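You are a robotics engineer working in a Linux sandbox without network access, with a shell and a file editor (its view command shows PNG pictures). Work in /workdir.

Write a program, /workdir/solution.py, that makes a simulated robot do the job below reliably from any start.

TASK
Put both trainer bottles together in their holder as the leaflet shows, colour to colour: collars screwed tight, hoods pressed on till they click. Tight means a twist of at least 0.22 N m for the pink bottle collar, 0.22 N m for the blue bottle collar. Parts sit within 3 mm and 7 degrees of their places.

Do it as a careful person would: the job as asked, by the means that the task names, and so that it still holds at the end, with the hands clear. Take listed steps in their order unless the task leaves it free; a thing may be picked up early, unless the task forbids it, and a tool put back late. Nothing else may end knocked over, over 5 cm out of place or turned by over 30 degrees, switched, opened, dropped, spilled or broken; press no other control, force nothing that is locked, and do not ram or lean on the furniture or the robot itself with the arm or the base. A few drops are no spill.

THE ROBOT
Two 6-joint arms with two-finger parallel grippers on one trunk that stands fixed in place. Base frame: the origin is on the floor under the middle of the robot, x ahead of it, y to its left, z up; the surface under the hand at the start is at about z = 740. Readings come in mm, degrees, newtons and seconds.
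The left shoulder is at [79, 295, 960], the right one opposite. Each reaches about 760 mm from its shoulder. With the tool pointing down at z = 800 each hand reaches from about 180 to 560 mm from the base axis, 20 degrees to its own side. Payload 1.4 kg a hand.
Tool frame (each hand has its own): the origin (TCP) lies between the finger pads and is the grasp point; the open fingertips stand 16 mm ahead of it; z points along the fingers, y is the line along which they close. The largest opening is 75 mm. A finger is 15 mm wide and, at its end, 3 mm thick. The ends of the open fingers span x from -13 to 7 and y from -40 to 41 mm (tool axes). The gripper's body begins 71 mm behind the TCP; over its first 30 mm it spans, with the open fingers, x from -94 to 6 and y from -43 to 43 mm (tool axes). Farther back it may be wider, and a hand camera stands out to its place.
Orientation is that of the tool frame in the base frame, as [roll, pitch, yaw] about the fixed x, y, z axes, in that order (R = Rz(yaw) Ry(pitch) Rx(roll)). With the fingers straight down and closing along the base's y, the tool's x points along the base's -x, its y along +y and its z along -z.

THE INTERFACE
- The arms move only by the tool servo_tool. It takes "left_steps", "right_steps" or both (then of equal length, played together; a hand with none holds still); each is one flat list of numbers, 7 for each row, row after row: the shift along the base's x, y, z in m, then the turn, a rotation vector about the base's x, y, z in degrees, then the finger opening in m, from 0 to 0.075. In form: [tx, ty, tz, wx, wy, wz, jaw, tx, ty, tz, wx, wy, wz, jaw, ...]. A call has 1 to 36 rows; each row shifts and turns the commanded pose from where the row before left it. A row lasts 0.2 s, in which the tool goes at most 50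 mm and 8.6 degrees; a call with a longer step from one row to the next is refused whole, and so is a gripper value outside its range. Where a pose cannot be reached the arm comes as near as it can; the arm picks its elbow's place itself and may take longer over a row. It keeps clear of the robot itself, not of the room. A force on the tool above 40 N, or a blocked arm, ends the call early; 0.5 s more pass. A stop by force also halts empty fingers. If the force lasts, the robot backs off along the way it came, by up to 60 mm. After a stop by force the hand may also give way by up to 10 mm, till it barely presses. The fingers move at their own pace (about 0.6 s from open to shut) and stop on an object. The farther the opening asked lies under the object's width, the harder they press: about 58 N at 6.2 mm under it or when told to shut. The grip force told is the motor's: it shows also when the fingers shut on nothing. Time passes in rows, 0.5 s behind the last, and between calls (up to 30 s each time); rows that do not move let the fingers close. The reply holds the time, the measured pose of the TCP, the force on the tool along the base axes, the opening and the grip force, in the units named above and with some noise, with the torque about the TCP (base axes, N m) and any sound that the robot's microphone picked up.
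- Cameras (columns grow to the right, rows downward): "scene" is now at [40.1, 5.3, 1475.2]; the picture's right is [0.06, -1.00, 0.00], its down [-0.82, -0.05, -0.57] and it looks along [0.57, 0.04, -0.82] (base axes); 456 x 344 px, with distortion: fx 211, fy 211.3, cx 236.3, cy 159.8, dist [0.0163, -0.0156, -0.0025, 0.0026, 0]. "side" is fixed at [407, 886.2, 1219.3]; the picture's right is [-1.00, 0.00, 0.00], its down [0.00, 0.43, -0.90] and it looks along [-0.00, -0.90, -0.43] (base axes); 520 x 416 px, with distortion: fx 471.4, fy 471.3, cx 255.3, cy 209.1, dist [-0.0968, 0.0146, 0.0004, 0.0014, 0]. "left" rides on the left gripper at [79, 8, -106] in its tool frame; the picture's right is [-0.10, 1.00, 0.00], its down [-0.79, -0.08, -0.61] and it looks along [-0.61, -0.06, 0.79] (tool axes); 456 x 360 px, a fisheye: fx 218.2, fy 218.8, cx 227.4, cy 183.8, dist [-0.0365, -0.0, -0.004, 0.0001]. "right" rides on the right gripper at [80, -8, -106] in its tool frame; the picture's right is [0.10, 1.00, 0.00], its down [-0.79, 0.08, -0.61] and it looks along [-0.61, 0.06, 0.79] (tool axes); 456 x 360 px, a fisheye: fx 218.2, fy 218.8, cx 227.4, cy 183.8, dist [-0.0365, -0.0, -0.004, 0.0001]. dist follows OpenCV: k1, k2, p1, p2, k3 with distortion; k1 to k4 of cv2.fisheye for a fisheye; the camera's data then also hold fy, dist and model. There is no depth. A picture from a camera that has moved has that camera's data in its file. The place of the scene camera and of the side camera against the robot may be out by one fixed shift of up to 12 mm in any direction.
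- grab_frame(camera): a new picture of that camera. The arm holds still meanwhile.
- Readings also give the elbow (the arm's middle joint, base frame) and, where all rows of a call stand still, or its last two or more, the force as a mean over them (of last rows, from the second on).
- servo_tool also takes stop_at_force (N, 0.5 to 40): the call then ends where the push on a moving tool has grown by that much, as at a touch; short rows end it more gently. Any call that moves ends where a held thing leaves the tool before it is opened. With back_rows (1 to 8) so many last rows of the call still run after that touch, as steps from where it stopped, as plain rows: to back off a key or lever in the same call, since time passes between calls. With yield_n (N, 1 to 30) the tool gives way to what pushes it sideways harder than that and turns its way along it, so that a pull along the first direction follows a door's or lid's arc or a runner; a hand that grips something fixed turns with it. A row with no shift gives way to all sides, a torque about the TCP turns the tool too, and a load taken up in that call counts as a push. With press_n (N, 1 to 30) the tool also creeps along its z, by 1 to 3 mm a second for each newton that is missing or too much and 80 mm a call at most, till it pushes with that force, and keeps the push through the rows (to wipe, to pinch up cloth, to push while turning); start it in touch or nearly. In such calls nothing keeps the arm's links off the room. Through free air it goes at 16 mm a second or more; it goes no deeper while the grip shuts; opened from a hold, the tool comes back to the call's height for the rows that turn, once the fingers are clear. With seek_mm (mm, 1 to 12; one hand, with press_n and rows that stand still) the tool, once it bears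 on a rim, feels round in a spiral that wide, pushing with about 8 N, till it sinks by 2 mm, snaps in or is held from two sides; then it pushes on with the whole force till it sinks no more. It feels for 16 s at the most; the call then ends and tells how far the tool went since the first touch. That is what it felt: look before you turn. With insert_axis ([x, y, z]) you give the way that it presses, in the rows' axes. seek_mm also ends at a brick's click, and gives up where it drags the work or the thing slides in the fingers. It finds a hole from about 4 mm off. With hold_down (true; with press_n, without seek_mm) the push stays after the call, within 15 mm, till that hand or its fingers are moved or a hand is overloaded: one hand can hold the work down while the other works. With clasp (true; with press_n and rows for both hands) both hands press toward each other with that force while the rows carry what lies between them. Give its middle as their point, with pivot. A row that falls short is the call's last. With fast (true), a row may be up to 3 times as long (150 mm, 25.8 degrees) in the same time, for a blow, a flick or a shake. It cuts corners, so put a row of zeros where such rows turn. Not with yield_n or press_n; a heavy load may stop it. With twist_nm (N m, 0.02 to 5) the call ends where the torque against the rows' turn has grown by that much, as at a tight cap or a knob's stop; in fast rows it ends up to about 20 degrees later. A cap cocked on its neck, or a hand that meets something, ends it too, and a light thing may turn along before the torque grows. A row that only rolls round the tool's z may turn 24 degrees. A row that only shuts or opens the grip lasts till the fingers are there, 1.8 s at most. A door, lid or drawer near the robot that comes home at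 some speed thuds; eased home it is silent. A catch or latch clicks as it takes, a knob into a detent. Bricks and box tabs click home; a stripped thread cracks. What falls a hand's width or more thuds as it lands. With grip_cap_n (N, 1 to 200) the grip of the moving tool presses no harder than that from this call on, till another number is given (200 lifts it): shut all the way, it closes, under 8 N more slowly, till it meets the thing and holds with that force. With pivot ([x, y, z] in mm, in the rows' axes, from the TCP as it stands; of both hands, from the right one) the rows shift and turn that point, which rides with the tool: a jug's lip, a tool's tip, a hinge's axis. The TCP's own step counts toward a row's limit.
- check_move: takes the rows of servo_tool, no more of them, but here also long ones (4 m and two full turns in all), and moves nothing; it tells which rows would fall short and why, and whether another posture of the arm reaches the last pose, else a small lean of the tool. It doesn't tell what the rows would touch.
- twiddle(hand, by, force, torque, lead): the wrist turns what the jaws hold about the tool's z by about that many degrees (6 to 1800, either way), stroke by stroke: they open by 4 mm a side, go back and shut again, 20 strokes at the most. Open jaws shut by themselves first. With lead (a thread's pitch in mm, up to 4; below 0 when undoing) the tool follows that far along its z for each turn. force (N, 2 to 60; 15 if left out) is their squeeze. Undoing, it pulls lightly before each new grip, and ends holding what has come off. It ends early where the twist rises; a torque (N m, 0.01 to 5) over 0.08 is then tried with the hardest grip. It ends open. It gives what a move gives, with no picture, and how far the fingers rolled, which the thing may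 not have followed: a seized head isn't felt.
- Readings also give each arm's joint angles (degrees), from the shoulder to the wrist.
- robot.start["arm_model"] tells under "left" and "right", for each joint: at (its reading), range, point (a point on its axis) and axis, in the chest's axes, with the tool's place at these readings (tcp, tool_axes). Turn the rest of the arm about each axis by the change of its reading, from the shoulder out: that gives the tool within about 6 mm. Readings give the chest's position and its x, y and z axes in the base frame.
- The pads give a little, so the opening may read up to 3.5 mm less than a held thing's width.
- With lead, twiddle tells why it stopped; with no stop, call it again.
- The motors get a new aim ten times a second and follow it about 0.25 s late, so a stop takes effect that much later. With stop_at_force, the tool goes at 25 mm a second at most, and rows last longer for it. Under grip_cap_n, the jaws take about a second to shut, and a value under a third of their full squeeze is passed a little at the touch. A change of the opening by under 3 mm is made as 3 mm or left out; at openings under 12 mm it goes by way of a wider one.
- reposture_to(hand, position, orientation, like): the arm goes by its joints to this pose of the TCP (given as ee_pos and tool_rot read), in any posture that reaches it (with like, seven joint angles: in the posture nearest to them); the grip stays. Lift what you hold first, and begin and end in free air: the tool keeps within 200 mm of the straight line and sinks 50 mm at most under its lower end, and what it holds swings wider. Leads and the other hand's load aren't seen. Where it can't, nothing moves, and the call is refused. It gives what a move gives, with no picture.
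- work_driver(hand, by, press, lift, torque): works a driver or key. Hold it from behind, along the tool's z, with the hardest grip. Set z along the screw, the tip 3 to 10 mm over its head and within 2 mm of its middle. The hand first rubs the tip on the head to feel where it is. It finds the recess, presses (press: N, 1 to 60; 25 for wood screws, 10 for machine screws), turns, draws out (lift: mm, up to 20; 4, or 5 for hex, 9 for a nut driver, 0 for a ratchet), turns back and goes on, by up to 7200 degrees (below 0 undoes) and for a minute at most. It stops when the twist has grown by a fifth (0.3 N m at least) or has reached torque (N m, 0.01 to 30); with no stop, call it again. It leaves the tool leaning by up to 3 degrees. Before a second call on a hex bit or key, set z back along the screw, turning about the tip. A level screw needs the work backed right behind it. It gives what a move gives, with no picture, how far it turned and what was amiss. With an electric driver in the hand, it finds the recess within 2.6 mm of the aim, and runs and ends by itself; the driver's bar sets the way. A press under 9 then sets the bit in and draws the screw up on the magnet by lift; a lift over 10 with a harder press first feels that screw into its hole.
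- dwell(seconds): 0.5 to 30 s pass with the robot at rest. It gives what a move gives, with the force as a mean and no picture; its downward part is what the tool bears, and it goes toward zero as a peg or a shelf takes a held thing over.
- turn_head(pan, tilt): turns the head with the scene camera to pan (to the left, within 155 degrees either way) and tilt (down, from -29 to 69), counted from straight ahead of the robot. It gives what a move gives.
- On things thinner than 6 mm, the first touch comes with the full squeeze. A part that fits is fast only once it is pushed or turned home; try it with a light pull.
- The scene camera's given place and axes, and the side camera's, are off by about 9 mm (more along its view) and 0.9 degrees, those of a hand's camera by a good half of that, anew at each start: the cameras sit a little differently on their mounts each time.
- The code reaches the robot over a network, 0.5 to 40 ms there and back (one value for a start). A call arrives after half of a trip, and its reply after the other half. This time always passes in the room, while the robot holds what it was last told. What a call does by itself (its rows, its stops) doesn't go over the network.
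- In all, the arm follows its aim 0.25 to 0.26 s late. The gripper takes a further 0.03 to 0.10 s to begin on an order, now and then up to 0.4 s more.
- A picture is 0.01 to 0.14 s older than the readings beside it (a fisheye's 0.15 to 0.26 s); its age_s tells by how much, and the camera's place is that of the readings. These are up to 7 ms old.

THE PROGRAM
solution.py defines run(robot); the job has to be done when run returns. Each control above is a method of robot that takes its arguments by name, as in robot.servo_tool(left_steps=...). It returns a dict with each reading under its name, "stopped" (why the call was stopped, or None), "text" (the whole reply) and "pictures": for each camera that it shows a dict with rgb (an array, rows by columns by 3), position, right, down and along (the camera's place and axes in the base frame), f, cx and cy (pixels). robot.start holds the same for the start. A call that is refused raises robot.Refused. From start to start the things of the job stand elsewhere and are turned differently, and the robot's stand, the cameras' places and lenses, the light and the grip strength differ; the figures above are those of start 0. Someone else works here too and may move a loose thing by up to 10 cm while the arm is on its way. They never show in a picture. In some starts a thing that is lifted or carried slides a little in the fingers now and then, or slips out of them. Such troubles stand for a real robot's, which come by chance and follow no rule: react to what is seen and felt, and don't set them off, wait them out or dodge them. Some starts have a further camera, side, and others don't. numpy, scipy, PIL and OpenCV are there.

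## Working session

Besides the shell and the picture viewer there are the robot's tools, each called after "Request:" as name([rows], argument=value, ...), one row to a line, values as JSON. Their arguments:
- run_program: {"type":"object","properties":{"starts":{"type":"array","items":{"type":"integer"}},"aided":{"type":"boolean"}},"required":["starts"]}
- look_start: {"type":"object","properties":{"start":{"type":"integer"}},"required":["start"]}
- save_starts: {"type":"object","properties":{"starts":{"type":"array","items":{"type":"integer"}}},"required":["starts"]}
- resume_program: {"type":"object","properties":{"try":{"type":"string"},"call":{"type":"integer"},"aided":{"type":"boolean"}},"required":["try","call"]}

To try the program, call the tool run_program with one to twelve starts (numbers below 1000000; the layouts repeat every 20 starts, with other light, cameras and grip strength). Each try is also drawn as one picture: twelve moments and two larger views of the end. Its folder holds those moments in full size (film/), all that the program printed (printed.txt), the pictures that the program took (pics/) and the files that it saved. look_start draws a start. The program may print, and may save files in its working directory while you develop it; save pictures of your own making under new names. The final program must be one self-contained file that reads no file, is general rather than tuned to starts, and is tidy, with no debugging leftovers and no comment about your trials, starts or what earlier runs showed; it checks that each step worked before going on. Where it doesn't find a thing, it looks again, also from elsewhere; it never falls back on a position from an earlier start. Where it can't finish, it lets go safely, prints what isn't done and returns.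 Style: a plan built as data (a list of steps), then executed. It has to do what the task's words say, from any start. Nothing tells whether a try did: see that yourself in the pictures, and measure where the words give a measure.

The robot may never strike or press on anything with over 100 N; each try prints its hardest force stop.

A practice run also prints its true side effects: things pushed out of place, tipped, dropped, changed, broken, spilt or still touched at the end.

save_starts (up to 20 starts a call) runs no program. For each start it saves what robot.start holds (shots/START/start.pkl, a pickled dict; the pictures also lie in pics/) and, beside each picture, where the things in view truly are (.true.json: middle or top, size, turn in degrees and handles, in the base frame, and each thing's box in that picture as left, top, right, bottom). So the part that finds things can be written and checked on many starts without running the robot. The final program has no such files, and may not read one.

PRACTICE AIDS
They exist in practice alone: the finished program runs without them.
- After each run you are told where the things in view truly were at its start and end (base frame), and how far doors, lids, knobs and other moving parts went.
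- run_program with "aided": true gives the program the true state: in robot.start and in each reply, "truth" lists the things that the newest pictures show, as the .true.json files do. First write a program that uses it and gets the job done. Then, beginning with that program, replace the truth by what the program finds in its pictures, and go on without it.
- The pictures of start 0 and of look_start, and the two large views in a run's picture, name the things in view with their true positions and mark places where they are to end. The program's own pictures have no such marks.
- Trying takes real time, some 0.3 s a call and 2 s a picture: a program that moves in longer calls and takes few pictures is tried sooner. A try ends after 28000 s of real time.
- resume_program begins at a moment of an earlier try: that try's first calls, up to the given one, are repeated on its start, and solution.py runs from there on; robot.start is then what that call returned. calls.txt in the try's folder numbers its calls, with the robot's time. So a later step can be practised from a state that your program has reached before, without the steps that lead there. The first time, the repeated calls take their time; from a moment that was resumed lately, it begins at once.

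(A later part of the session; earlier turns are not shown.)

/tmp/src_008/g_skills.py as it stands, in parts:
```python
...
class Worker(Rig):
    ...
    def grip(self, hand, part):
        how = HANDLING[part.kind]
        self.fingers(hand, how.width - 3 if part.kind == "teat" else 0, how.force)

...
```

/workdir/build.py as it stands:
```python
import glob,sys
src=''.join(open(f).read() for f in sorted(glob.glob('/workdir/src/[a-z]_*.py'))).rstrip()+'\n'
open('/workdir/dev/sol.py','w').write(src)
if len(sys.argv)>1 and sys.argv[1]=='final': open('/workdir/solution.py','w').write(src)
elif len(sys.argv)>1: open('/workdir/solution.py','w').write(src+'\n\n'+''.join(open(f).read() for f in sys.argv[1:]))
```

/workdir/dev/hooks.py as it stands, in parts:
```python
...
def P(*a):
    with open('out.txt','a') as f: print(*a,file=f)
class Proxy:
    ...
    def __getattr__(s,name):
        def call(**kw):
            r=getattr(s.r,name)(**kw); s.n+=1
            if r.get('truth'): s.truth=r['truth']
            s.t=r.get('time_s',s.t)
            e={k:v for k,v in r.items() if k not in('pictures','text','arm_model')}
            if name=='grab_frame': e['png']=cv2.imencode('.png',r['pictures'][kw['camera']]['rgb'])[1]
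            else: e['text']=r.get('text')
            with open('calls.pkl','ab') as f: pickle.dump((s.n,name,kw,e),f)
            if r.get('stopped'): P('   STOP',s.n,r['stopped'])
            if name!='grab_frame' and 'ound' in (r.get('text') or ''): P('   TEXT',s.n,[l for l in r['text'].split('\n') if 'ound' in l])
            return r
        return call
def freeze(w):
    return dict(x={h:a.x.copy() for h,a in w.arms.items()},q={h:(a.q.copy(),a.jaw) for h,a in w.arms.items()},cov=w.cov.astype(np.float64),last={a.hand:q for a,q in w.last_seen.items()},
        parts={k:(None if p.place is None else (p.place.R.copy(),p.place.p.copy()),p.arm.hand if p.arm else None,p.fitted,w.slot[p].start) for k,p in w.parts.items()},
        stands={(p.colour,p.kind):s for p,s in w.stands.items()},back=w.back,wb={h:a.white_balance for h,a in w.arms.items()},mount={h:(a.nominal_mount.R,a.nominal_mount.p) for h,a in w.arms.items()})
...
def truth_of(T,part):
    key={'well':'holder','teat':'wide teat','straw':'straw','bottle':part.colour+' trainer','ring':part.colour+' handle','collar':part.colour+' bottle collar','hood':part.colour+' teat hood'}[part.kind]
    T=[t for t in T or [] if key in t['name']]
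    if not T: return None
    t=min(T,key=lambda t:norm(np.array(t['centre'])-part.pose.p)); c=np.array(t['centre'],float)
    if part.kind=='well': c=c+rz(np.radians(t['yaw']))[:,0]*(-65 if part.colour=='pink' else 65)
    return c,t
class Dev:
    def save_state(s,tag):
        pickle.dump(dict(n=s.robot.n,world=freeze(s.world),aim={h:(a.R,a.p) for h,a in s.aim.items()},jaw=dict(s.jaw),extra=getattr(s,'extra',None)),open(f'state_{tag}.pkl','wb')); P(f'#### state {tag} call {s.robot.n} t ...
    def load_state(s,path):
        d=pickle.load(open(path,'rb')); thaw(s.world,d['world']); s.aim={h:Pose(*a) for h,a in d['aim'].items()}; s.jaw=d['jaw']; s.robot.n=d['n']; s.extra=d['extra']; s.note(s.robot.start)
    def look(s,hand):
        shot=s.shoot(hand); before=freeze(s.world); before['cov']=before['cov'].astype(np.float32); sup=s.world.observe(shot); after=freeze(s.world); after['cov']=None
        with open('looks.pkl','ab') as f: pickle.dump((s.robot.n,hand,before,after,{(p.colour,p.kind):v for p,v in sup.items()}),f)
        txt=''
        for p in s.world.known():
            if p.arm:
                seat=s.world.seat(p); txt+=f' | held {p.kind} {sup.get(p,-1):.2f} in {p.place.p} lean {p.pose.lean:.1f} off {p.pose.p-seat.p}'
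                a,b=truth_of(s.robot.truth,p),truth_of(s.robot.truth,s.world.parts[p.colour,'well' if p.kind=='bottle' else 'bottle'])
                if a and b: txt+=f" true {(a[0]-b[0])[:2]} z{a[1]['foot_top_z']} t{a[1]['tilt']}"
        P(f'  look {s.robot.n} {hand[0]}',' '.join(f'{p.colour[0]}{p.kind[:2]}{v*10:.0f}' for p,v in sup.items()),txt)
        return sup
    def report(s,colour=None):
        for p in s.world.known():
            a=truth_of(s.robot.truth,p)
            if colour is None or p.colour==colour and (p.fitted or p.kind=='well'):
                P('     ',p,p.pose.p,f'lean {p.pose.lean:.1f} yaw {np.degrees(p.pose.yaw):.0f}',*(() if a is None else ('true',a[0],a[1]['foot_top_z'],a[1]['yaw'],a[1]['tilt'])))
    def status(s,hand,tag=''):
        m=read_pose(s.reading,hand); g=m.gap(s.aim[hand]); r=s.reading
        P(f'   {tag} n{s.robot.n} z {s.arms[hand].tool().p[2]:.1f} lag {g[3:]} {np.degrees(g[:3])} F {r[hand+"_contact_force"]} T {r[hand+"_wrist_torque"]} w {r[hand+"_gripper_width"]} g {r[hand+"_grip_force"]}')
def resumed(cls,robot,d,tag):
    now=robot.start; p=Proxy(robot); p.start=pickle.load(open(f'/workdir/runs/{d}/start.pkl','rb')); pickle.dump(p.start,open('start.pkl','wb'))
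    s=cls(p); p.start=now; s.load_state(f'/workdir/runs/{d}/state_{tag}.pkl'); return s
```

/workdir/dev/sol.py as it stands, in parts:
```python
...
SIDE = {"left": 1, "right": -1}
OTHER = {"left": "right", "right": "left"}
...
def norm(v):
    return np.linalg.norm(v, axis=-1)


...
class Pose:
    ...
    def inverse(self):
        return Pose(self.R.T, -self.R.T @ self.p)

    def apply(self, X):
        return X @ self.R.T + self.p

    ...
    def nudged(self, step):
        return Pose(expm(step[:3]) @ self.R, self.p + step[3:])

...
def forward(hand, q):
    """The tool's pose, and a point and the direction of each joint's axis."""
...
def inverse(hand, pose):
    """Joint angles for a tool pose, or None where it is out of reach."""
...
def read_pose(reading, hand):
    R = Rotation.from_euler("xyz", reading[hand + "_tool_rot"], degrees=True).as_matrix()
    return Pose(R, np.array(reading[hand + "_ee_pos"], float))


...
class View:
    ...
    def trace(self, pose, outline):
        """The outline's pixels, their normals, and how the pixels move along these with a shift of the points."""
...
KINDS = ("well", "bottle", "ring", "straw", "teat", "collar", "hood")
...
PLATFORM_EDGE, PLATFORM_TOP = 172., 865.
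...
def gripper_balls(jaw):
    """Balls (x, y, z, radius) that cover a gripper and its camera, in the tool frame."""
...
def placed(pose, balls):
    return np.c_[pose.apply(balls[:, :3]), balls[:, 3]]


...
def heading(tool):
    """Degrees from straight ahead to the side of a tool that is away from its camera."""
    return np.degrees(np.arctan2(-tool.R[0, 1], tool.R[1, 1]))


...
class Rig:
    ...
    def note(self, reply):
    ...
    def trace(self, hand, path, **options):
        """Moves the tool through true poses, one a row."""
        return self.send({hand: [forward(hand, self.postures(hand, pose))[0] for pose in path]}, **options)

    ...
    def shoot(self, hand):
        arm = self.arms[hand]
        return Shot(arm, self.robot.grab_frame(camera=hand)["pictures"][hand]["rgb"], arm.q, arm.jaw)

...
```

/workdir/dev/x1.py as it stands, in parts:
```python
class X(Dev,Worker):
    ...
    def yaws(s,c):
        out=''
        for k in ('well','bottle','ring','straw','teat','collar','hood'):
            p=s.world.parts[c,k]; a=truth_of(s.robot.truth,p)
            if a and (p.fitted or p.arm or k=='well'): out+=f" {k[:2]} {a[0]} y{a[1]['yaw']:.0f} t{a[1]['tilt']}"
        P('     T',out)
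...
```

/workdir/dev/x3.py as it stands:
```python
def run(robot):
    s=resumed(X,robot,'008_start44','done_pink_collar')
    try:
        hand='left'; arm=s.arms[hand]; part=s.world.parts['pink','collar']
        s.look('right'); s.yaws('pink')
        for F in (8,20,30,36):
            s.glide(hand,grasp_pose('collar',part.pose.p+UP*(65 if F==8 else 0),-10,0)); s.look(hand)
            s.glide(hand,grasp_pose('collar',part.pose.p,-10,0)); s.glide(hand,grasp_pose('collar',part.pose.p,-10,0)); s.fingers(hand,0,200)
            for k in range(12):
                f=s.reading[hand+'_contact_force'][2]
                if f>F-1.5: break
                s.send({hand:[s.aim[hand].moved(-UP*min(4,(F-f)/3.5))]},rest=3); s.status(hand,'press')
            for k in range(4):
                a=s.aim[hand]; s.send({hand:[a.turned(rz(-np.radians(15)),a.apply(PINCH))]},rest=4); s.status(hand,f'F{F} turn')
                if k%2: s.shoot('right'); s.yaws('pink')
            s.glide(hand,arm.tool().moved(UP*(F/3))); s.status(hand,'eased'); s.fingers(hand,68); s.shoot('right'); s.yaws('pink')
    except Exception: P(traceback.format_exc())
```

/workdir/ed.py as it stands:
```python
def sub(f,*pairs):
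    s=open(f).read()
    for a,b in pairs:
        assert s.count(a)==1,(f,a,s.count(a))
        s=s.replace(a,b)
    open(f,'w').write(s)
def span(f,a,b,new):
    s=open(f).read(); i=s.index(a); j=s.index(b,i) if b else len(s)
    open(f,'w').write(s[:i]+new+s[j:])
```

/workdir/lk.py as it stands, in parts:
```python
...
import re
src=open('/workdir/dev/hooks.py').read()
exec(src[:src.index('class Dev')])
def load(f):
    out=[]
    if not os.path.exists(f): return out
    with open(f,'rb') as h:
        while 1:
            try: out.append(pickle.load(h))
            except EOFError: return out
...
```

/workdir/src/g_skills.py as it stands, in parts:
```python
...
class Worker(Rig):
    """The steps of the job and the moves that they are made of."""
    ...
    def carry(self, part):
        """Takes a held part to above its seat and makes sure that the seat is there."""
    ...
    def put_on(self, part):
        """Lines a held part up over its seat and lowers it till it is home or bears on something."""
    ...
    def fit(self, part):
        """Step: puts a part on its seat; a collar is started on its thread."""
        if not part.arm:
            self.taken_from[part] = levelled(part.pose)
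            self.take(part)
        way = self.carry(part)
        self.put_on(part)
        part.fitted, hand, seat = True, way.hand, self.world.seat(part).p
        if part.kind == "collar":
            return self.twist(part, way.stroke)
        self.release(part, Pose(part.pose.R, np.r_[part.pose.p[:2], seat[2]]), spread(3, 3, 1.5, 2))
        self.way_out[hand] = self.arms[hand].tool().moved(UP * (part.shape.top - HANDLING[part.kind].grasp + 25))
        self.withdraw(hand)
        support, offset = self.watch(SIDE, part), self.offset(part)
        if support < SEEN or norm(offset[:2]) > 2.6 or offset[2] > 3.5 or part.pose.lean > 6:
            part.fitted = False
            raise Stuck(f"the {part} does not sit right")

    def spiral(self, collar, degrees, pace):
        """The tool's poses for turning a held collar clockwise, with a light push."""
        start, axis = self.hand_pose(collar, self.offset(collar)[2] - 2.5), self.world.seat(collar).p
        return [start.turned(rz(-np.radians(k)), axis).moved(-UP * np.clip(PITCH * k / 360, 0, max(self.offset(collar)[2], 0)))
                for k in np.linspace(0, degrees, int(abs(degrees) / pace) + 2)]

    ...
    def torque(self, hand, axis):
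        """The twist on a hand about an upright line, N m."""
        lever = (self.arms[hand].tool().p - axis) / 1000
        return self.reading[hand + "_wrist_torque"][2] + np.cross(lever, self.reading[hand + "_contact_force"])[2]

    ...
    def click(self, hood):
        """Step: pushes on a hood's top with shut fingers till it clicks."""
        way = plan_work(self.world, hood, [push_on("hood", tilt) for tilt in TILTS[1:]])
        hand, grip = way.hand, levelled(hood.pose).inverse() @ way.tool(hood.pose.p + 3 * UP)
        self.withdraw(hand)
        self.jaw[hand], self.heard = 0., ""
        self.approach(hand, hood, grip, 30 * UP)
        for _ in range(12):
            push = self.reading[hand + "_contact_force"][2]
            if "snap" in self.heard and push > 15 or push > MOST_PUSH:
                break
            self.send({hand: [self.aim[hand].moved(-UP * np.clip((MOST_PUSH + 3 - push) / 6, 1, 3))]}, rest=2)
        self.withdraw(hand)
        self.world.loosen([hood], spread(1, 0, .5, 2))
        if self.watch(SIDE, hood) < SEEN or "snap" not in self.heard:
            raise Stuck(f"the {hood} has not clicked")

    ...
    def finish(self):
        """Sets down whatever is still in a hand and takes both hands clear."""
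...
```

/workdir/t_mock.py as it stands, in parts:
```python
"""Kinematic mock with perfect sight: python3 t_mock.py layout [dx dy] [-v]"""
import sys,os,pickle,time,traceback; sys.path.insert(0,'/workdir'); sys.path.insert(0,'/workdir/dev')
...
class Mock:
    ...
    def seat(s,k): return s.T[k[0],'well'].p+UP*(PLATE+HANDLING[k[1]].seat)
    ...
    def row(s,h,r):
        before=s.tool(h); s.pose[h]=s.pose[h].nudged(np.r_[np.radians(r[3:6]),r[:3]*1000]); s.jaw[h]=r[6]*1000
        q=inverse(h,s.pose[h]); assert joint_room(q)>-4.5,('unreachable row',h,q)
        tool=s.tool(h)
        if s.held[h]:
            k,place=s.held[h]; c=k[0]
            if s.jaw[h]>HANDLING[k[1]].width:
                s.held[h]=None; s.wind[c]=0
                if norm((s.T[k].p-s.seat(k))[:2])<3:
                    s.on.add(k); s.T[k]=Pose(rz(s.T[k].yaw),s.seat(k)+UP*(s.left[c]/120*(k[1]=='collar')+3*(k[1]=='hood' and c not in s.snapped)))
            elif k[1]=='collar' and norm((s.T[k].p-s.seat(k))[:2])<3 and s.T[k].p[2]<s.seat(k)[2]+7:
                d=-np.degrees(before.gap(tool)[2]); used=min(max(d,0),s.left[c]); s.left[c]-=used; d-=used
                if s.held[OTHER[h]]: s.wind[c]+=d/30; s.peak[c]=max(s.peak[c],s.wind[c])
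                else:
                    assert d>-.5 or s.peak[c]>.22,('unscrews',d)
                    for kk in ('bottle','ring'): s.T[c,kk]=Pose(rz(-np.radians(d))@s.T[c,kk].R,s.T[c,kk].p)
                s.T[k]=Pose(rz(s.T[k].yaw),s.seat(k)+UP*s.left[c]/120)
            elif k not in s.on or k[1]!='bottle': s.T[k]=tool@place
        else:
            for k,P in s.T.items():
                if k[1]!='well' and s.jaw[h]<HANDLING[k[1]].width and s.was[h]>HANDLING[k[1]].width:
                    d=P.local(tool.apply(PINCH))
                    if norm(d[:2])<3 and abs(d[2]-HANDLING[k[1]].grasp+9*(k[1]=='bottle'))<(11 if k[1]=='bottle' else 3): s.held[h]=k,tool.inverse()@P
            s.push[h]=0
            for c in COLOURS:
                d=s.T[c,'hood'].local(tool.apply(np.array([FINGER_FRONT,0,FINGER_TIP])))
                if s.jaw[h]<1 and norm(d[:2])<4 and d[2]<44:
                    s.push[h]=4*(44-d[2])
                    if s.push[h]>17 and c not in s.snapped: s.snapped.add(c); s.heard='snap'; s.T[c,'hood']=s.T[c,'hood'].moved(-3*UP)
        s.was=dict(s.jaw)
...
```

```bash
cd /workdir; grep -n "press\|done_.*hood\|down_.*hood\|lowered" runs/008_start44/out.txt | tail -32 | cut -c1-220; grep -n " T " runs/008_start44/out.txt | tail -12 | cut -c1-100,200-400
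```

```text
99:   lowered [-0.1  0.2  7.1] n122 z 859.3 lag [-0.3 -0.5 -2.4] [-0.1  0.1 -0.1] F [0.4, -0.1, 0.9] T [0.02, 0.03, 0.04] w 50.8 g 10.1
128:   lowered [-0.4 -0.7  5.9] n153 z 856.9 lag [ 0.2  1.3 -0.7] [ 0.  -0.  -0.3] F [0.0, -0.8, 0.8] T [-0.03, -0.01, 0.0] w 51.2 g 14.4
163:   lowered [0.5 0.1 1.7] n193 z 890.7 lag [ 0.1 -0.5 -1.3] [0.2 0.2 0.1] F [-0.4, 0.1, 1.8] T [0.01, 0.04, -0.02] w 12.8 g 13.9
195:   lowered [-0.2  1.   2.5] n226 z 884.4 lag [ 1.  -0.8 -1.2] [ 0.  -0.2 -0.1] F [-0.1, -0.2, 1.0] T [0.01, 0.01, 0.0] w 13.0 g 9.0
230:   lowered [0.6 0.6 7.1] n263 z 913.2 lag [0. 0. 0.] [0. 0. 0.] F [0.6, -0.2, -0.3] T [-0.03, 0.0, -0.03] w 10.6 g 10.1
237:   lowered [0.1 0.4 4.1] n269 z 910.1 lag [ 0.  -0.6 -2.8] [0.2 0.2 0.1] F [-0.1, 0.2, 1.1] T [-0.01, 0.01, -0.01] w 10.9 g 7.6
246:   lowered [-0.   0.6  2. ] n278 z 907.9 lag [-0.5 -0.6 -1.9] [-0.1 -0.   0.1] F [-0.1, 0.4, 1.7] T [0.03, 0.01, -0.04] w 10.9 g 8.3
282:   lowered [2.9 1.8 7.2] n317 z 912.4 lag [0. 0. 0.] [0. 0. 0.] F [-0.6, -0.7, 0.7] T [-0.01, 0.0, -0.02] w 8.9 g 5.1
295:   lowered [-0.5 -0.6  1.9] n332 z 907.0 lag [ 0.   1.  -1.1] [ 0.4  0.1 -0.1] F [2.4, 2.6, -0.5] T [-0.02, 0.03, -0.02] w 10.4 g 6.4
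333:   lowered [-1.5  0.4 17.8] n373 z 884.4 lag [0. 0. 0.] [0. 0. 0.] F [-1.3, 0.5, -0.2] T [0.0, 0.02, 0.03] w 50.9 g 18.4
343:   lowered [-0.2  0.8  7.2] n382 z 873.9 lag [0. 0. 0.] [0. 0. 0.] F [0.7, 0.3, 0.3] T [-0.03, -0.01, -0.02] w 50.9 g 17.8
442:   lowered [ 0.4 -1.5  7.3] n476 z 873.4 lag [0. 0. 0.] [0. 0. 0.] F [-0.2, -0.1, -0.6] T [-0.06, -0.01, 0.01] w 50.8 g 18.4
553:   lowered [-1.6  2.6  2.5] n585 z 886.2 lag [0. 0. 0.] [0. 0. 0.] F [0.8, 0.7, 2.0] T [0.0, -0.01, -0.02] w 52.9 g 10.2
556:#### state down_pink_hood call 587 t=608.2
559:   press off [-1.1  2.   2.2] n589 z 885.9 lag [-0.5  0.7 -2.1] [0. 0. 0.] F [0.8, -0.6, 3.5] T [0.06, 0.01, -0.02] w 52.4 g 30.6
562:   press off [-1.4  3.3  1.4] n591 z 885.0 lag [-0.1 -0.7 -3.7] [-0.1 -0.2 -0.1] F [0.3, -2.4, 9.5] T [0.13, 0.01, 0.01] w 52.4 g 29.8
565:   press off [-1.4  3.1  0.4] n593 z 884.1 lag [ 0.  -0.6 -5.2] [ 0.  -0.1 -0.1] F [1.3, -3.2, 16.4] T [0.19, -0.05, 0.01] w 52.4 g 30.1
568:   press off [-1.3  3.1  0.1] n595 z 883.8 lag [ 0.1 -0.7 -7.3] [ 0.  -0.1 -0.1] F [2.4, -2.4, 21.5] T [0.2, -0.07, 0.0] w 52.4 g 30.5
571:   press off [-1.3  3.1 -0.9] n597 z 882.7 lag [ 0.2 -0.8 -8.7] [ 0.1 -0.1 -0.1] F [2.1, -1.9, 22.6] T [0.15, -0.05, -0.02] w 52.6 g 30.0
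574:   press off [-1.6  3.  -2.3] n599 z 881.4 lag [ 0.7 -0.7 -9.8] [-0.  -0.2 -0.1] F [1.5, -1.9, 26.1] T [0.16, -0.13, 0.0] w 52.6 g 30.7
577:   press off [-2.2  3.4 -4.2] n601 z 879.5 lag [  1.4  -1.1 -10.4] [-0.3 -0.4 -0.1] F [2.2, -2.9, 29.7] T [0.22, -0.13, -0.02] w 52.6 g 30.5
590:#### state done_pink_hood call 607 t=623.4
609:   lowered [-0.6  0.3  1.6] n633 z 889.1 lag [ 1.1  0.8 -1.6] [-0.  -0.4  0.1] F [2.1, 1.4, 0.6] T [-0.04, 0.1, -0.01] w 52.6 g 10.7
612:#### state down_blue_hood call 635 t=652.1
615:   press off [-0.9  0.3  0.8] n637 z 888.4 lag [ 1.8  0.7 -3.1] [-0.  -0.4 -0. ] F [1.8, 2.6, 4.6] T [-0.07, 0.04, -0.03] w 52.3 g 30.5
618:   press off [-0.3 -0.2  0.2] n639 z 887.7 lag [ 1.3  1.3 -5. ] [-0.  -0.4  0.1] F [1.6, 2.6, 8.1] T [-0.08, 0.04, -0.02] w 52.3 g 30.7
621:   press off [-0.3  0.3 -0.5] n641 z 887.1 lag [ 1.4  1.  -6.9] [-0.3 -0.2  0.1] F [0.8, 1.4, 13.2] T [-0.13, 0.0, 0.0] w 52.2 g 30.2
624:   press off [-0.3  0.1 -1.2] n643 z 886.3 lag [ 1.4  1.2 -8.6] [-0.3 -0.1  0.1] F [1.1, 0.8, 13.0] T [-0.14, 0.01, -0.03] w 52.2 g 30.6
627:   press off [-0.3 -0.2 -2.4] n645 z 885.2 lag [ 1.6  1.5 -9.9] [-0.1  0.   0. ] F [-0.7, -0.8, 17.4] T [-0.27, -0.12, 0.02] w 52.1 g 30.2
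630:   press off [-0.2 -0.3 -2.7] n647 z 884.8 lag [  1.5   1.7 -12. ] [-0.2  0.1  0. ] F [0.0, 1.0, 20.3] T [-0.32, -0.12, -0.03] w 52.1 g 29.6
633:   press off [ 0.4 -0.5 -3.2] n649 z 884.4 lag [  0.9   1.9 -14. ] [-0.2  0.2  0.1] F [0.5, 0.3, 22.9] T [-0.38, -0.13, -0.02] w 52.1 g 30.0
646:#### state done_blue_hood call 655 t=667.1
620:     T  we [365.   45.3 754. ] y2 t0 bo [365.  45. 804.] y-7 t0 ri [365.  45. 812.] y52 t0 st [3101 t0
621:   press off [-0.3  0.3 -0.5] n641 z 887.1 lag [ 1.4  1.  -6.9] [-0.3 -0.2  0.1] F [0.8, 1.4, 13
623:     T  we [365.   45.3 754. ] y2 t0 bo [365.  45. 804.] y-7 t0 ri [365.  45. 812.] y52 t0 st [3101 t1
624:   press off [-0.3  0.1 -1.2] n643 z 886.3 lag [ 1.4  1.2 -8.6] [-0.3 -0.1  0.1] F [1.1, 0.8, 13
626:     T  we [365.   45.3 754. ] y2 t0 bo [365.  45. 804.] y-7 t0 ri [365.  45. 812.] y52 t0 st [3101 t1
627:   press off [-0.3 -0.2 -2.4] n645 z 885.2 lag [ 1.6  1.5 -9.9] [-0.1  0.   0. ] F [-0.7, -0.8, 
629:     T  we [365.   45.3 754. ] y2 t0 bo [365.  45. 804.] y-7 t0 ri [365.  45. 812.] y51 t0 st [3101 t1
630:   press off [-0.2 -0.3 -2.7] n647 z 884.8 lag [  1.5   1.7 -12. ] [-0.2  0.1  0. ] F [0.0, 1.0,
632:     T  we [365.   45.3 754. ] y2 t0 bo [365.  45. 804.] y-7 t0 ri [365.  45. 812.] y51 t0 st [3101 t1
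633:   press off [ 0.4 -0.5 -3.2] n649 z 884.4 lag [  0.9   1.9 -14. ] [-0.2  0.2  0.1] F [0.5, 0.3,
635:     T  we [365.   45.3 754. ] y2 t0 bo [365.  45. 804.] y-7 t0 ri [365.  45. 812.] y52 t0 st [3101 t1
636:   fingers n652 z 887.6 lag [  0.8   1.6 -15.1] [-0.5  0.5  0. ] F [1.6, 1.1, 1.4] T [0.01, 0.02
```

```bash
cd /workdir; python3 - <<'E'
from ed import *
sub('t_mock.py',("if s.jaw[h]<1 and norm(d[:2])<4 and d[2]<44:","if s.jaw[h]<1 and not s.held[h] and norm(d[:2])<4 and d[2]<44:"))
E
mkdir -p /tmp/mock; (seq 0 19 | xargs -P2 -I{} sh -c 'python3 t_mock.py {} > /tmp/mock/{}.txt 2>&1'); for i in $(seq 0 19); do sed 's/np.float64//g;s/array//g' /tmp/mock/$i.txt | tail -8; done
```

```text
== layout 0 [0, 0] [([472., 134.]), ([490.,   6.])]
Both bottles are put together.
   t 618 calls 284 pics 273 cpu 16 on 12 snap 2 {'pink': (0.36), 'blue': (0.36)} ring err [(-0.0), (2.0)] gap ((12.8), 62)
== layout 1 [0, 0] [([388., 121.]), ([484.,  35.])]
Both bottles are put together.
   t 648 calls 297 pics 281 cpu 18 on 12 snap 2 {'pink': (0.36), 'blue': (0.36)} ring err [(0.0), (0.0)] gap ((16.7), 28)
== layout 2 [0, 0] [([548., -57.]), ([520.,  71.])]
Both bottles are put together.
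   t 649 calls 290 pics 278 cpu 16 on 12 snap 2 {'pink': (0.36), 'blue': (0.36)} ring err [(0.0), (0.0)] gap ((15.6), 257)
== layout 3 [0, 0] [([358.,  92.]), ([470.,  27.])]
Both bottles are put together.
   t 662 calls 304 pics 287 cpu 18 on 12 snap 2 {'pink': (0.36), 'blue': (0.36)} ring err [(-0.0), (0.0)] gap ((14.1), 100)
== layout 4 [0, 0] [([235.,  41.]), ([365.,  45.])]
Both bottles are put together.
   t 665 calls 285 pics 273 cpu 30 on 12 snap 2 {'pink': (0.36), 'blue': (0.36)} ring err [(0.0), (0.0)] gap ((12.3), 76)
== layout 5 [0, 0] [([457., -38.]), ([ 513., -154.])]
Both bottles are put together.
   t 646 calls 295 pics 281 cpu 17 on 12 snap 2 {'pink': (0.36), 'blue': (0.36)} ring err [(0.0), (0.0)] gap ((14.9), 62)
== layout 6 [0, 0] [([496.,  59.]), ([366.,  45.])]
Both bottles are put together.
   t 621 calls 283 pics 273 cpu 18 on 12 snap 2 {'pink': (0.36), 'blue': (0.36)} ring err [(-0.0), (0.0)] gap ((6.0), 76)
== layout 7 [0, 0] [([377.,  -6.]), ([263.,  58.])]
Both bottles are put together.
   t 680 calls 290 pics 275 cpu 31 on 12 snap 2 {'pink': (0.36), 'blue': (0.36)} ring err [(-0.0), (-0.0)] gap ((14.2), 64)
== layout 8 [0, 0] [([509., -60.]), ([389., -12.])]
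Both bottles are put together.
   t 649 calls 295 pics 279 cpu 19 on 12 snap 2 {'pink': (0.36), 'blue': (0.36)} ring err [(0.0), (0.0)] gap ((16.5), 75)
== layout 9 [0, 0] [([437.,  85.]), ([539., 165.])]
Both bottles are put together.
   t 644 calls 293 pics 279 cpu 19 on 12 snap 2 {'pink': (0.36), 'blue': (0.36)} ring err [(0.0), (-0.0)] gap ((14.0), 74)
== layout 10 [0, 0] [([399., 114.]), ([389., -16.])]
Both bottles are put together.
   t 608 calls 281 pics 273 cpu 18 on 12 snap 2 {'pink': (0.36), 'blue': (0.36)} ring err [(0.0), (0.0)] gap ((17.1), 75)
== layout 11 [0, 0] [([ 339., -110.]), ([435., -24.])]
Both bottles are put together.
   t 670 calls 295 pics 281 cpu 19 on 12 snap 2 {'pink': (0.36), 'blue': (0.36)} ring err [(0.0), (-0.0)] gap ((12.7), 62)
== layout 12 [0, 0] [([512.,  56.]), ([390., 100.])]
Both bottles are put together.
   t 641 calls 290 pics 278 cpu 18 on 12 snap 2 {'pink': (0.36), 'blue': (0.36)} ring err [(0.0), (-0.0)] gap ((10.3), 76)
== layout 13 [0, 0] [([414.,  97.]), ([286., 121.])]
Both bottles are put together.
   t 682 calls 293 pics 276 cpu 30 on 12 snap 2 {'pink': (0.36), 'blue': (0.36)} ring err [(-0.0), (-0.0)] gap ((16.0), 64)
== layout 14 [0, 0] [([306.,  -8.]), ([430.,  30.])]
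Both bottles are put together.
   t 679 calls 297 pics 279 cpu 30 on 12 snap 2 {'pink': (0.36), 'blue': (0.36)} ring err [(-0.0), (-0.0)] gap ((12.5), 63)
== layout 15 [0, 0] [([468.,   5.]), ([338.,  -5.])]
Both bottles are put together.
   t 646 calls 290 pics 278 cpu 21 on 12 snap 2 {'pink': (0.36), 'blue': (0.36)} ring err [(-0.0), (-0.0)] gap ((11.6), 121)
== layout 16 [0, 0] [([419.,  61.]), ([549.,  67.])]
Both bottles are put together.
   t 672 calls 319 pics 294 cpu 21 on 12 snap 2 {'pink': (0.36), 'blue': (0.36)} ring err [(0.0), (-0.0)] gap ((13.5), 62)
== layout 17 [0, 0] [([278.,  22.]), ([376., -64.])]
Both bottles are put together.
   t 647 calls 283 pics 273 cpu 31 on 12 snap 2 {'pink': (0.36), 'blue': (0.36)} ring err [(-0.0), (-0.0)] gap ((5.8), 77)
== layout 18 [0, 0] [([ 487., -128.]), ([471.,   2.])]
Both bottles are put together.
   t 654 calls 297 pics 279 cpu 20 on 12 snap 2 {'pink': (0.36), 'blue': (0.36)} ring err [(0.0), (0.0)] gap ((10.5), 147)
== layout 19 [0, 0] [([276., 124.]), ([350.,  18.])]
Both bottles are put together.
   t 637 calls 282 pics 273 cpu 22 on 12 snap 2 {'pink': (0.36), 'blue': (0.36)} ring err [(-0.0), (-0.0)] gap ((13.0), 75)
```

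```bash
cd /workdir; python3 - <<'E'
from ed import *
sub('dev/hooks.py',
("""            if name!='grab_frame' and 'ound' in (r.get('text') or ''): P('   TEXT',s.n,[l for l in r['text'].split('\\n') if 'ound' in l])
""","""            if r.get('heard'): P('   HEARD',s.n,r['heard'])
            if name!='grab_frame':
                odd=[l for l in (r.get('text') or '').split('\\n') if not l.startswith(('left_','right_','time_s','chest','head pan','stops so far','left joints','right joints','heard'))]
                if odd: P('   TEXT',s.n,odd)
"""),
("jaw=dict(s.jaw),extra=","jaw=dict(s.jaw),way_out={h:(a.R,a.p) for h,a in s.way_out.items()},taken={(p.colour,p.kind):(a.R,a.p) for p,a in s.taken_from.items()},heard=s.heard,extra="),
("s.extra=d['extra']; s.note(s.robot.start)","s.extra=d['extra']; s.note(s.robot.start)\n        s.way_out={h:Pose(*a) for h,a in d.get('way_out',{}).items()}; s.taken_from={s.world.parts[k]:Pose(*a) for k,a in d.get('taken',{}).items()}; s.heard=d.get('heard','')"),
("            if p.arm:\n                seat=","            if p.arm and all(q.place is not None for q in s.world.parts.values() if q.kind in('well','bottle')):\n                seat="),
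("def resumed(","""    def yaws(s,c,kinds=KINDS):
        out=''
        for k in kinds:
            p=s.world.parts[c,k]; a=p.place is not None and truth_of(s.robot.truth,p)
            if a and (p.fitted or p.arm or k=='well'): out+=f" {k[:2]} {a[0]} y{a[1]['yaw']:.0f} t{a[1]['tilt']}"
        P('     T',out)
def resumed("""))
sub('src/g_skills.py',
("        way = self.carry(part)\n        self.put_on(part)\n","        way = self.carry(part)\n        self.heard = \"\"\n        self.put_on(part)\n"),
("self.jaw[hand], self.heard = 0., \"\"","self.jaw[hand] = 0."))
E
cat > dev/x4.py <<'E'
class X(Dev,Worker):
    def fingers(s,hand,jaw,force=None):
        Worker.fingers(s,hand,jaw,force); s.status(hand,f'fingers {hand} {jaw} {force}')
    def handles(s,colour,turn=0.):
        y=Worker.handles(s,colour,turn); P('  handles',round(y,1)); s.yaws(colour,('well','bottle','ring','collar')); return y
    strokes=0
    def wring(s,collar,way):
        axis=s.world.seat(collar).p; o=OTHER[way.hand]; s.strokes+=1
        if s.strokes==2: s.fingers(o,0,50); s.fingers(way.hand,0,50)
        P('wring',way.hand,way.spin,np.degrees(np.arccos(-way.grip.R[2,2])),round(s.torque(way.hand,axis),2),round(s.torque(o,axis),2)); s.status(way.hand,'T'); s.status(o,'H')
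        for k,tool in enumerate(s.spiral(collar,way.stroke,2)):
            s.trace(way.hand,[tool],rest=3); P(f'  step {k} turner {s.torque(way.hand,axis):.2f} holder {s.torque(o,axis):.2f} heading {heading(s.arms[way.hand].tool()):.1f} {heading(s.arms[o].tool()):.1f}'); s.status(way.hand,'T'); s.status(o,'H')
            s.shoot(way.hand); s.yaws(collar.colour,('well','bottle','ring','collar'))
        return s.strokes>=2
    def let_collar_go(s,collar):
        Worker.let_collar_go(s,collar); s.shoot('left'); s.yaws(collar.colour,('well','bottle','ring','collar'))
    def send(s,paths,rest=1,**o):
        r=Worker.send(s,paths,rest,**o)
        if getattr(s,'chatty',0):
            for h in paths: s.status(h,'sent')
        return r
def run(robot):
    s=resumed(X,robot,'008_start44','done_pink_collar')
    for action,kind in (('tighten','collar'),('align','ring'),('fit','hood'),('click','hood')):
        try:
            P('=====',action,kind); s.chatty=action=='click'; getattr(s,action)(s.world.parts['pink',kind]); s.yaws('pink'); s.save_state(f'{action}_{kind}')
        except Exception: P(traceback.format_exc())
    s.chatty=0; s.finish(); s.look('left'); s.report('pink')
E
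python3 build.py dev/hooks.py dev/x4.py; python3 -c "import solution"; cat > /tmp/shift.sh <<'E'
cd /workdir; mkdir -p /tmp/mock2; python3 - <<'F' | xargs -P1 -L1 sh -c 'python3 t_mock.py $0 $1 $2 > /tmp/mock2/$0_$1_$2.txt 2>&1'
import numpy as np
r=np.random.default_rng(1)
for k in range(2):
  for n in range(20):
    a=r.uniform(0,6.28); d=r.uniform(50,100); print(n,round(d*np.cos(a)),round(d*np.sin(a)))
F
E
nohup sh /tmp/shift.sh >/dev/null 2>&1 &
```

```text
(no output)
```

Request:
resume_program(try="008_start44", call=451, aided=true)

```text
start 44: the program crashed; ended at 473 s after 25 calls; force stops 0; side effects: none; picture: runs/011_start44/film.png
truly, at the start (base frame, mm): twin bottle holder middle [300.0, 43.0, 754.0], turned 2.0 degrees; pink trainer bottle middle [414.0, 301.0, 800.0], turned -83.0 degrees; pink handle ring middle [387.0, 419.0, 777.0], turned -83.0 degrees; vent straw middle [303.0, 452.0, 793.0], turned -83.0 degrees; wide teat middle [333.0, 339.0, 764.0], turned -83.0 degrees; blue trainer bottle middle [418.0, -167.0, 800.0], turned -89.0 degrees; blue handle ring middle [407.0, -287.0, 777.0], turned -89.0 degrees; vent straw middle [328.0, -331.0, 793.0], turned -89.0 degrees; wide teat middle [342.0, -215.0, 764.0], turned -89.0 degrees; pink bottle collar middle [280.0, 282.0, 756.0], turned -83.0 degrees; pink teat hood middle [265.0, 384.0, 766.0], turned -83.0 degrees; blue bottle collar middle [282.0, -166.0, 756.0], turned -89.0 degrees; blue teat hood middle [282.0, -269.0, 766.0], turned -89.0 degrees; cream bottle tray middle [351.0, -243.0, 773.0], turned -89.0 degrees; white bottle tray middle [338.0, 368.0, 773.0], turned -83.0 degrees; trainer bottle leaflet middle [611.0, 55.0, 873.0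], turned -84.0 degrees
truly, at the end (base frame, mm): twin bottle holder middle [300.0, 43.0, 754.0], turned 2.0 degrees; pink trainer bottle middle [235.0, 40.0, 804.0], turned -28.0 degrees; pink handle ring middle [235.0, 40.0, 812.0], turned -113.0 degrees; wide teat middle [235.0, 40.0, 881.0], turned -85.0 degrees; blue trainer bottle middle [365.0, 45.0, 804.0], turned -59.0 degrees; blue handle ring middle [365.0, 45.0, 812.0], turned 2.0 degrees; wide teat middle [365.0, 44.0, 881.0], turned -54.0 degrees; pink bottle collar middle [235.0, 40.0, 858.0], turned -98.0 degrees; pink teat hood middle [265.0, 385.0, 766.0], turned -83.0 degrees; blue bottle collar middle [282.0, -164.0, 756.0], turned -89.0 degrees; blue teat hood middle [282.0, -267.0, 766.0], turned -89.0 degrees; white bottle tray middle [338.0, 368.0, 773.0], turned -83.0 degrees; cream bottle tray middle [351.0, -241.0, 773.0], turned -89.0 degrees
Traceback (most recent call last):
  File "solution.py", line 1972, in run
    s.chatty=0; s.finish(); s.look('left'); s.report('pink')
                            ~~~~~~^^^^^^^^
  File "solution.py", line 1918, in look
    shot=s.shoot(hand); before=freeze(s.world); before['cov']=before['cov'].astype(np.float32); sup=s.world.observe(shot); after=freeze(s.world); after['cov']=None
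                                                                                                    ~~~~~~~~~~~~~~~^^^^^^
  File "solution.py", line 862, in observe
    prior, moved = np.linalg.inv(self.cov), np.zeros(len(self.cov))
                   ~~~~~~~~~~~~~^^^^^^^^^^
numpy.linalg.LinAlgError: Singular matrix
```

```bash
cd /workdir; cut -c1-230 runs/011_start44/out.txt | head -90
```

```text
===== tighten collar
  handles 34.3
     T  we [235.   40.7 754. ] y2 t0 bo [236.  41. 804.] y120 t0 ri [236.  41. 812.] y35 t0 co [236.  41. 858.] y51 t0
   TEXT 454 ["right hand out of reach, approached as far as the arm can: row 8 (row 8: the arm would meet the robot's body; short by 3.0 mm and 4.0 degrees)"]
  look 456 l pwe9 pbo8 pri9 pte7 pco7 bwe8 bbo7 bri9 bst0 bte8 bco10 bho10 
  look 458 l pwe9 pbo9 pri9 pte7 pco7 bwe6 bbo7 bri8 bst0 bte7 bco9 bho10 
  look 460 l pwe9 pbo9 pri9 pte8 pco8 bbo7 bri8 bco10 bho10 
   fingers left 0 30 n461 z 868.7 lag [1.2 0.1 1. ] [ 0.1 -0.2  0.1] F [-1.1, 0.5, 0.7] T [-0.03, 0.01, 0.04] w 50.9 g 31.6
   fingers left 65.9 None n463 z 867.7 lag [ 0.6  0.8 -2.6] [ 0.   0.1 -0.8] F [0.1, -0.5, 0.0] T [0.0, 0.03, 0.0] w 65.9 g 0.1
     T  we [235.   40.7 754. ] y2 t0 bo [235.  40. 804.] y-28 t0 ri [235.  40. 812.] y-113 t0 co [235.  40. 858.] y-98 t0
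Traceback (most recent call last):
  File "solution.py", line 1970, in run
    P('=====',action,kind); s.chatty=action=='click'; getattr(s,action)(s.world.parts['pink',kind]); s.yaws('pink'); s.save_state(f'{action}_{kind}')
                                                      ~~~~~~~~~~~~~~~~~^^^^^^^^^^^^^^^^^^^^^^^^^^^^
  File "solution.py", line 1753, in tighten
    self.turn_bottle(collar, lambda: hold.spin, 10, False)
    ~~~~~~~~~~~~~~~~^^^^^^^^^^^^^^^^^^^^^^^^^^^^^^^^^^^^^^
  File "solution.py", line 1735, in turn_bottle
    error = wrap(self.handles(collar.colour, turn) - direction(), 180)
                 ~~~~~~~~~~~~^^^^^^^^^^^^^^^^^^^^^
  File "solution.py", line 1949, in handles
    y=Worker.handles(s,colour,turn); P('  handles',round(y,1)); s.yaws(colour,('well','bottle','ring','collar')); return y
  File "solution.py", line 1716, in handles
    world.observe(shot)
    ~~~~~~~~~~~~~^^^^^^
  File "solution.py", line 862, in observe
    prior, moved = np.linalg.inv(self.cov), np.zeros(len(self.cov))
                   ~~~~~~~~~~~~~^^^^^^^^^^
numpy.linalg.LinAlgError: Singular matrix

===== align ring
Traceback (most recent call last):
  File "solution.py", line 1970, in run
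    P('=====',action,kind); s.chatty=action=='click'; getattr(s,action)(s.world.parts['pink',kind]); s.yaws('pink'); s.save_state(f'{action}_{kind}')
                                                      ~~~~~~~~~~~~~~~~~^^^^^^^^^^^^^^^^^^^^^^^^^^^^
  File "solution.py", line 1784, in align
    self.turn_bottle(collar, lambda: np.degrees(self.world.seat(ring).yaw), 2.5, True)
    ~~~~~~~~~~~~~~~~^^^^^^^^^^^^^^^^^^^^^^^^^^^^^^^^^^^^^^^^^^^^^^^^^^^^^^^^^^^^^^^^^^
  File "solution.py", line 1735, in turn_bottle
    error = wrap(self.handles(collar.colour, turn) - direction(), 180)
                 ~~~~~~~~~~~~^^^^^^^^^^^^^^^^^^^^^
  File "solution.py", line 1949, in handles
    y=Worker.handles(s,colour,turn); P('  handles',round(y,1)); s.yaws(colour,('well','bottle','ring','collar')); return y
  File "solution.py", line 1716, in handles
    world.observe(shot)
    ~~~~~~~~~~~~~^^^^^^
  File "solution.py", line 862, in observe
    prior, moved = np.linalg.inv(self.cov), np.zeros(len(self.cov))
                   ~~~~~~~~~~~~~^^^^^^^^^^
numpy.linalg.LinAlgError: Singular matrix

===== fit hood
Traceback (most recent call last):
  File "solution.py", line 1970, in run
    P('=====',action,kind); s.chatty=action=='click'; getattr(s,action)(s.world.parts['pink',kind]); s.yaws('pink'); s.save_state(f'{action}_{kind}')
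                                                      ~~~~~~~~~~~~~~~~~^^^^^^^^^^^^^^^^^^^^^^^^^^^^
  File "solution.py", line 1667, in fit
    self.take(part)
    ~~~~~~~~~^^^^^^
  File "solution.py", line 1610, in take
    self.grasp(hand, part, grip, lift_of(self.world, part), HANDLING[part.kind].force)
    ~~~~~~~~~~^^^^^^^^^^^^^^^^^^^^^^^^^^^^^^^^^^^^^^^^^^^^^^^^^^^^^^^^^^^^^^^^^^^^^^^^
  File "solution.py", line 1566, in grasp
    self.approach(hand, part, grip, rise * UP)
    ~~~~~~~~~~~~~^^^^^^^^^^^^^^^^^^^^^^^^^^^^^
  File "solution.py", line 1532, in approach
    if self.watch([hand], part) < SEEN:
       ~~~~~~~~~~^^^^^^^^^^^^^^
  File "solution.py", line 1498, in watch
    return max((seen[part] for seen in map(self.look, hands) if part in seen), default=1.)
  File "solution.py", line 1498, in <genexpr>
    return max((seen[part] for seen in map(self.look, hands) if part in seen), default=1.)
                                       ~~~^^^^^^^^^^^^^^^^^^
  File "solution.py", line 1918, in look
    shot=s.shoot(hand); before=freeze(s.world); before['cov']=before['cov'].astype(np.float32); sup=s.world.observe(shot); after=freeze(s.world); after['cov']=None
                                                                                                    ~~~~~~~~~~~~~~~^^^^^^
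  File "solution.py", line 862, in observe
    prior, moved = np.linalg.inv(self.cov), np.zeros(len(self.cov))
                   ~~~~~~~~~~~~~^^^^^^^^^^
```

```bash
cd /workdir; cat > t_body.py <<'E'
import sys,glob; sys.path.insert(0,'/workdir/dev')
from tools import *
# all calls whose text mentions the robot's body / reach
for d in sorted(glob.glob('runs/*/calls.pkl')):
    if len(sys.argv)>1 and not any(a in d for a in sys.argv[1:]): continue
    f=open(d,'rb'); prev=None
    while True:
        try: n,name,kw,e=pickle.load(f)
        except Exception: break
        if name!='servo_tool': continue
        odd=[l for l in (e.get('text') or '').split('\n') if 'reach' in l]
        if odd and prev:
            print(d,n,odd)
            for h in SIDE:
                if h+'_steps' in kw and h in odd[0][:6]:
                    P=read_pose(prev,h)
                    for i,r in enumerate(np.reshape(kw[h+'_steps'],(-1,7))):
                        P=P.nudged(np.r_[np.radians(r[3:6]),r[:3]*1000]); q=inverse(h,P)
                        if q is not None:
                            t,pts,ax=forward(h,q); B=placed(P,gripper_balls(75)); k=np.argmin(np.maximum(B[:,0]-PLATFORM_EDGE,B[:,2]-PLATFORM_TOP)-B[:,3])
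                            print('  ',i+1,np.degrees(q).round(),'tcp',P.p.round(),'wrist',pts[4].round(),'cam',P.apply(np.array([82,0,-112.])).round(),'minx',B[np.argmin(B[:,0]-B[:,3])].round())
        prev=e
E
python3 t_body.py 011; grep -n "PLATFORM" src/*.py; cat /tmp/mock2/* | grep -v "^Both\|^   t\|^==" | sort | uniq -c; ls /tmp/mock2 | wc -l
```

```text
src/e_planner.py:3:PLATFORM_EDGE, PLATFORM_TOP = 172., 865.
src/e_planner.py:131:                (np.maximum(x - PLATFORM_EDGE, z - PLATFORM_TOP) - r).min() - 8,
      1 Not done: fit blue ring, fit pink straw, fit blue straw, fit pink teat, fit blue teat, fit pink collar, screw down pink collar, tighten pink collar, align pink ring, fit blue collar, screw down blue collar, tighten blue collar, align blue ring, fit pink hood, click pink hood, fit blue hood, click blue hood
      1 Not done: fit pink bottle, fit blue bottle, fit pink ring, fit blue ring, fit pink straw, fit blue straw, fit pink teat, fit blue teat, fit pink collar, screw down pink collar, tighten pink collar, align pink ring, fit blue collar, screw down blue collar, tighten blue collar, align blue ring, fit pink hood, click pink hood, fit blue hood, click blue hood
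      1 Not done: fit pink hood, click pink hood, fit blue hood, click blue hood
      2 Not done: tighten blue collar, align blue ring, fit pink hood, click pink hood, fit blue hood, click blue hood
      2 Not done: tighten pink collar, align pink ring, fit blue collar, screw down blue collar, tighten blue collar, align blue ring, fit pink hood, click pink hood, fit blue hood, click blue hood
      5 fit blue ring: no way to carry the blue ring
      5 fit pink bottle: no way to carry the pink bottle
      5 fit pink hood: no way to carry the pink hood
     10 tighten blue collar: no room for both hands at the blue collar
     10 tighten pink collar: no room for both hands at the pink collar
66grep: (standard input): binary file matches
```

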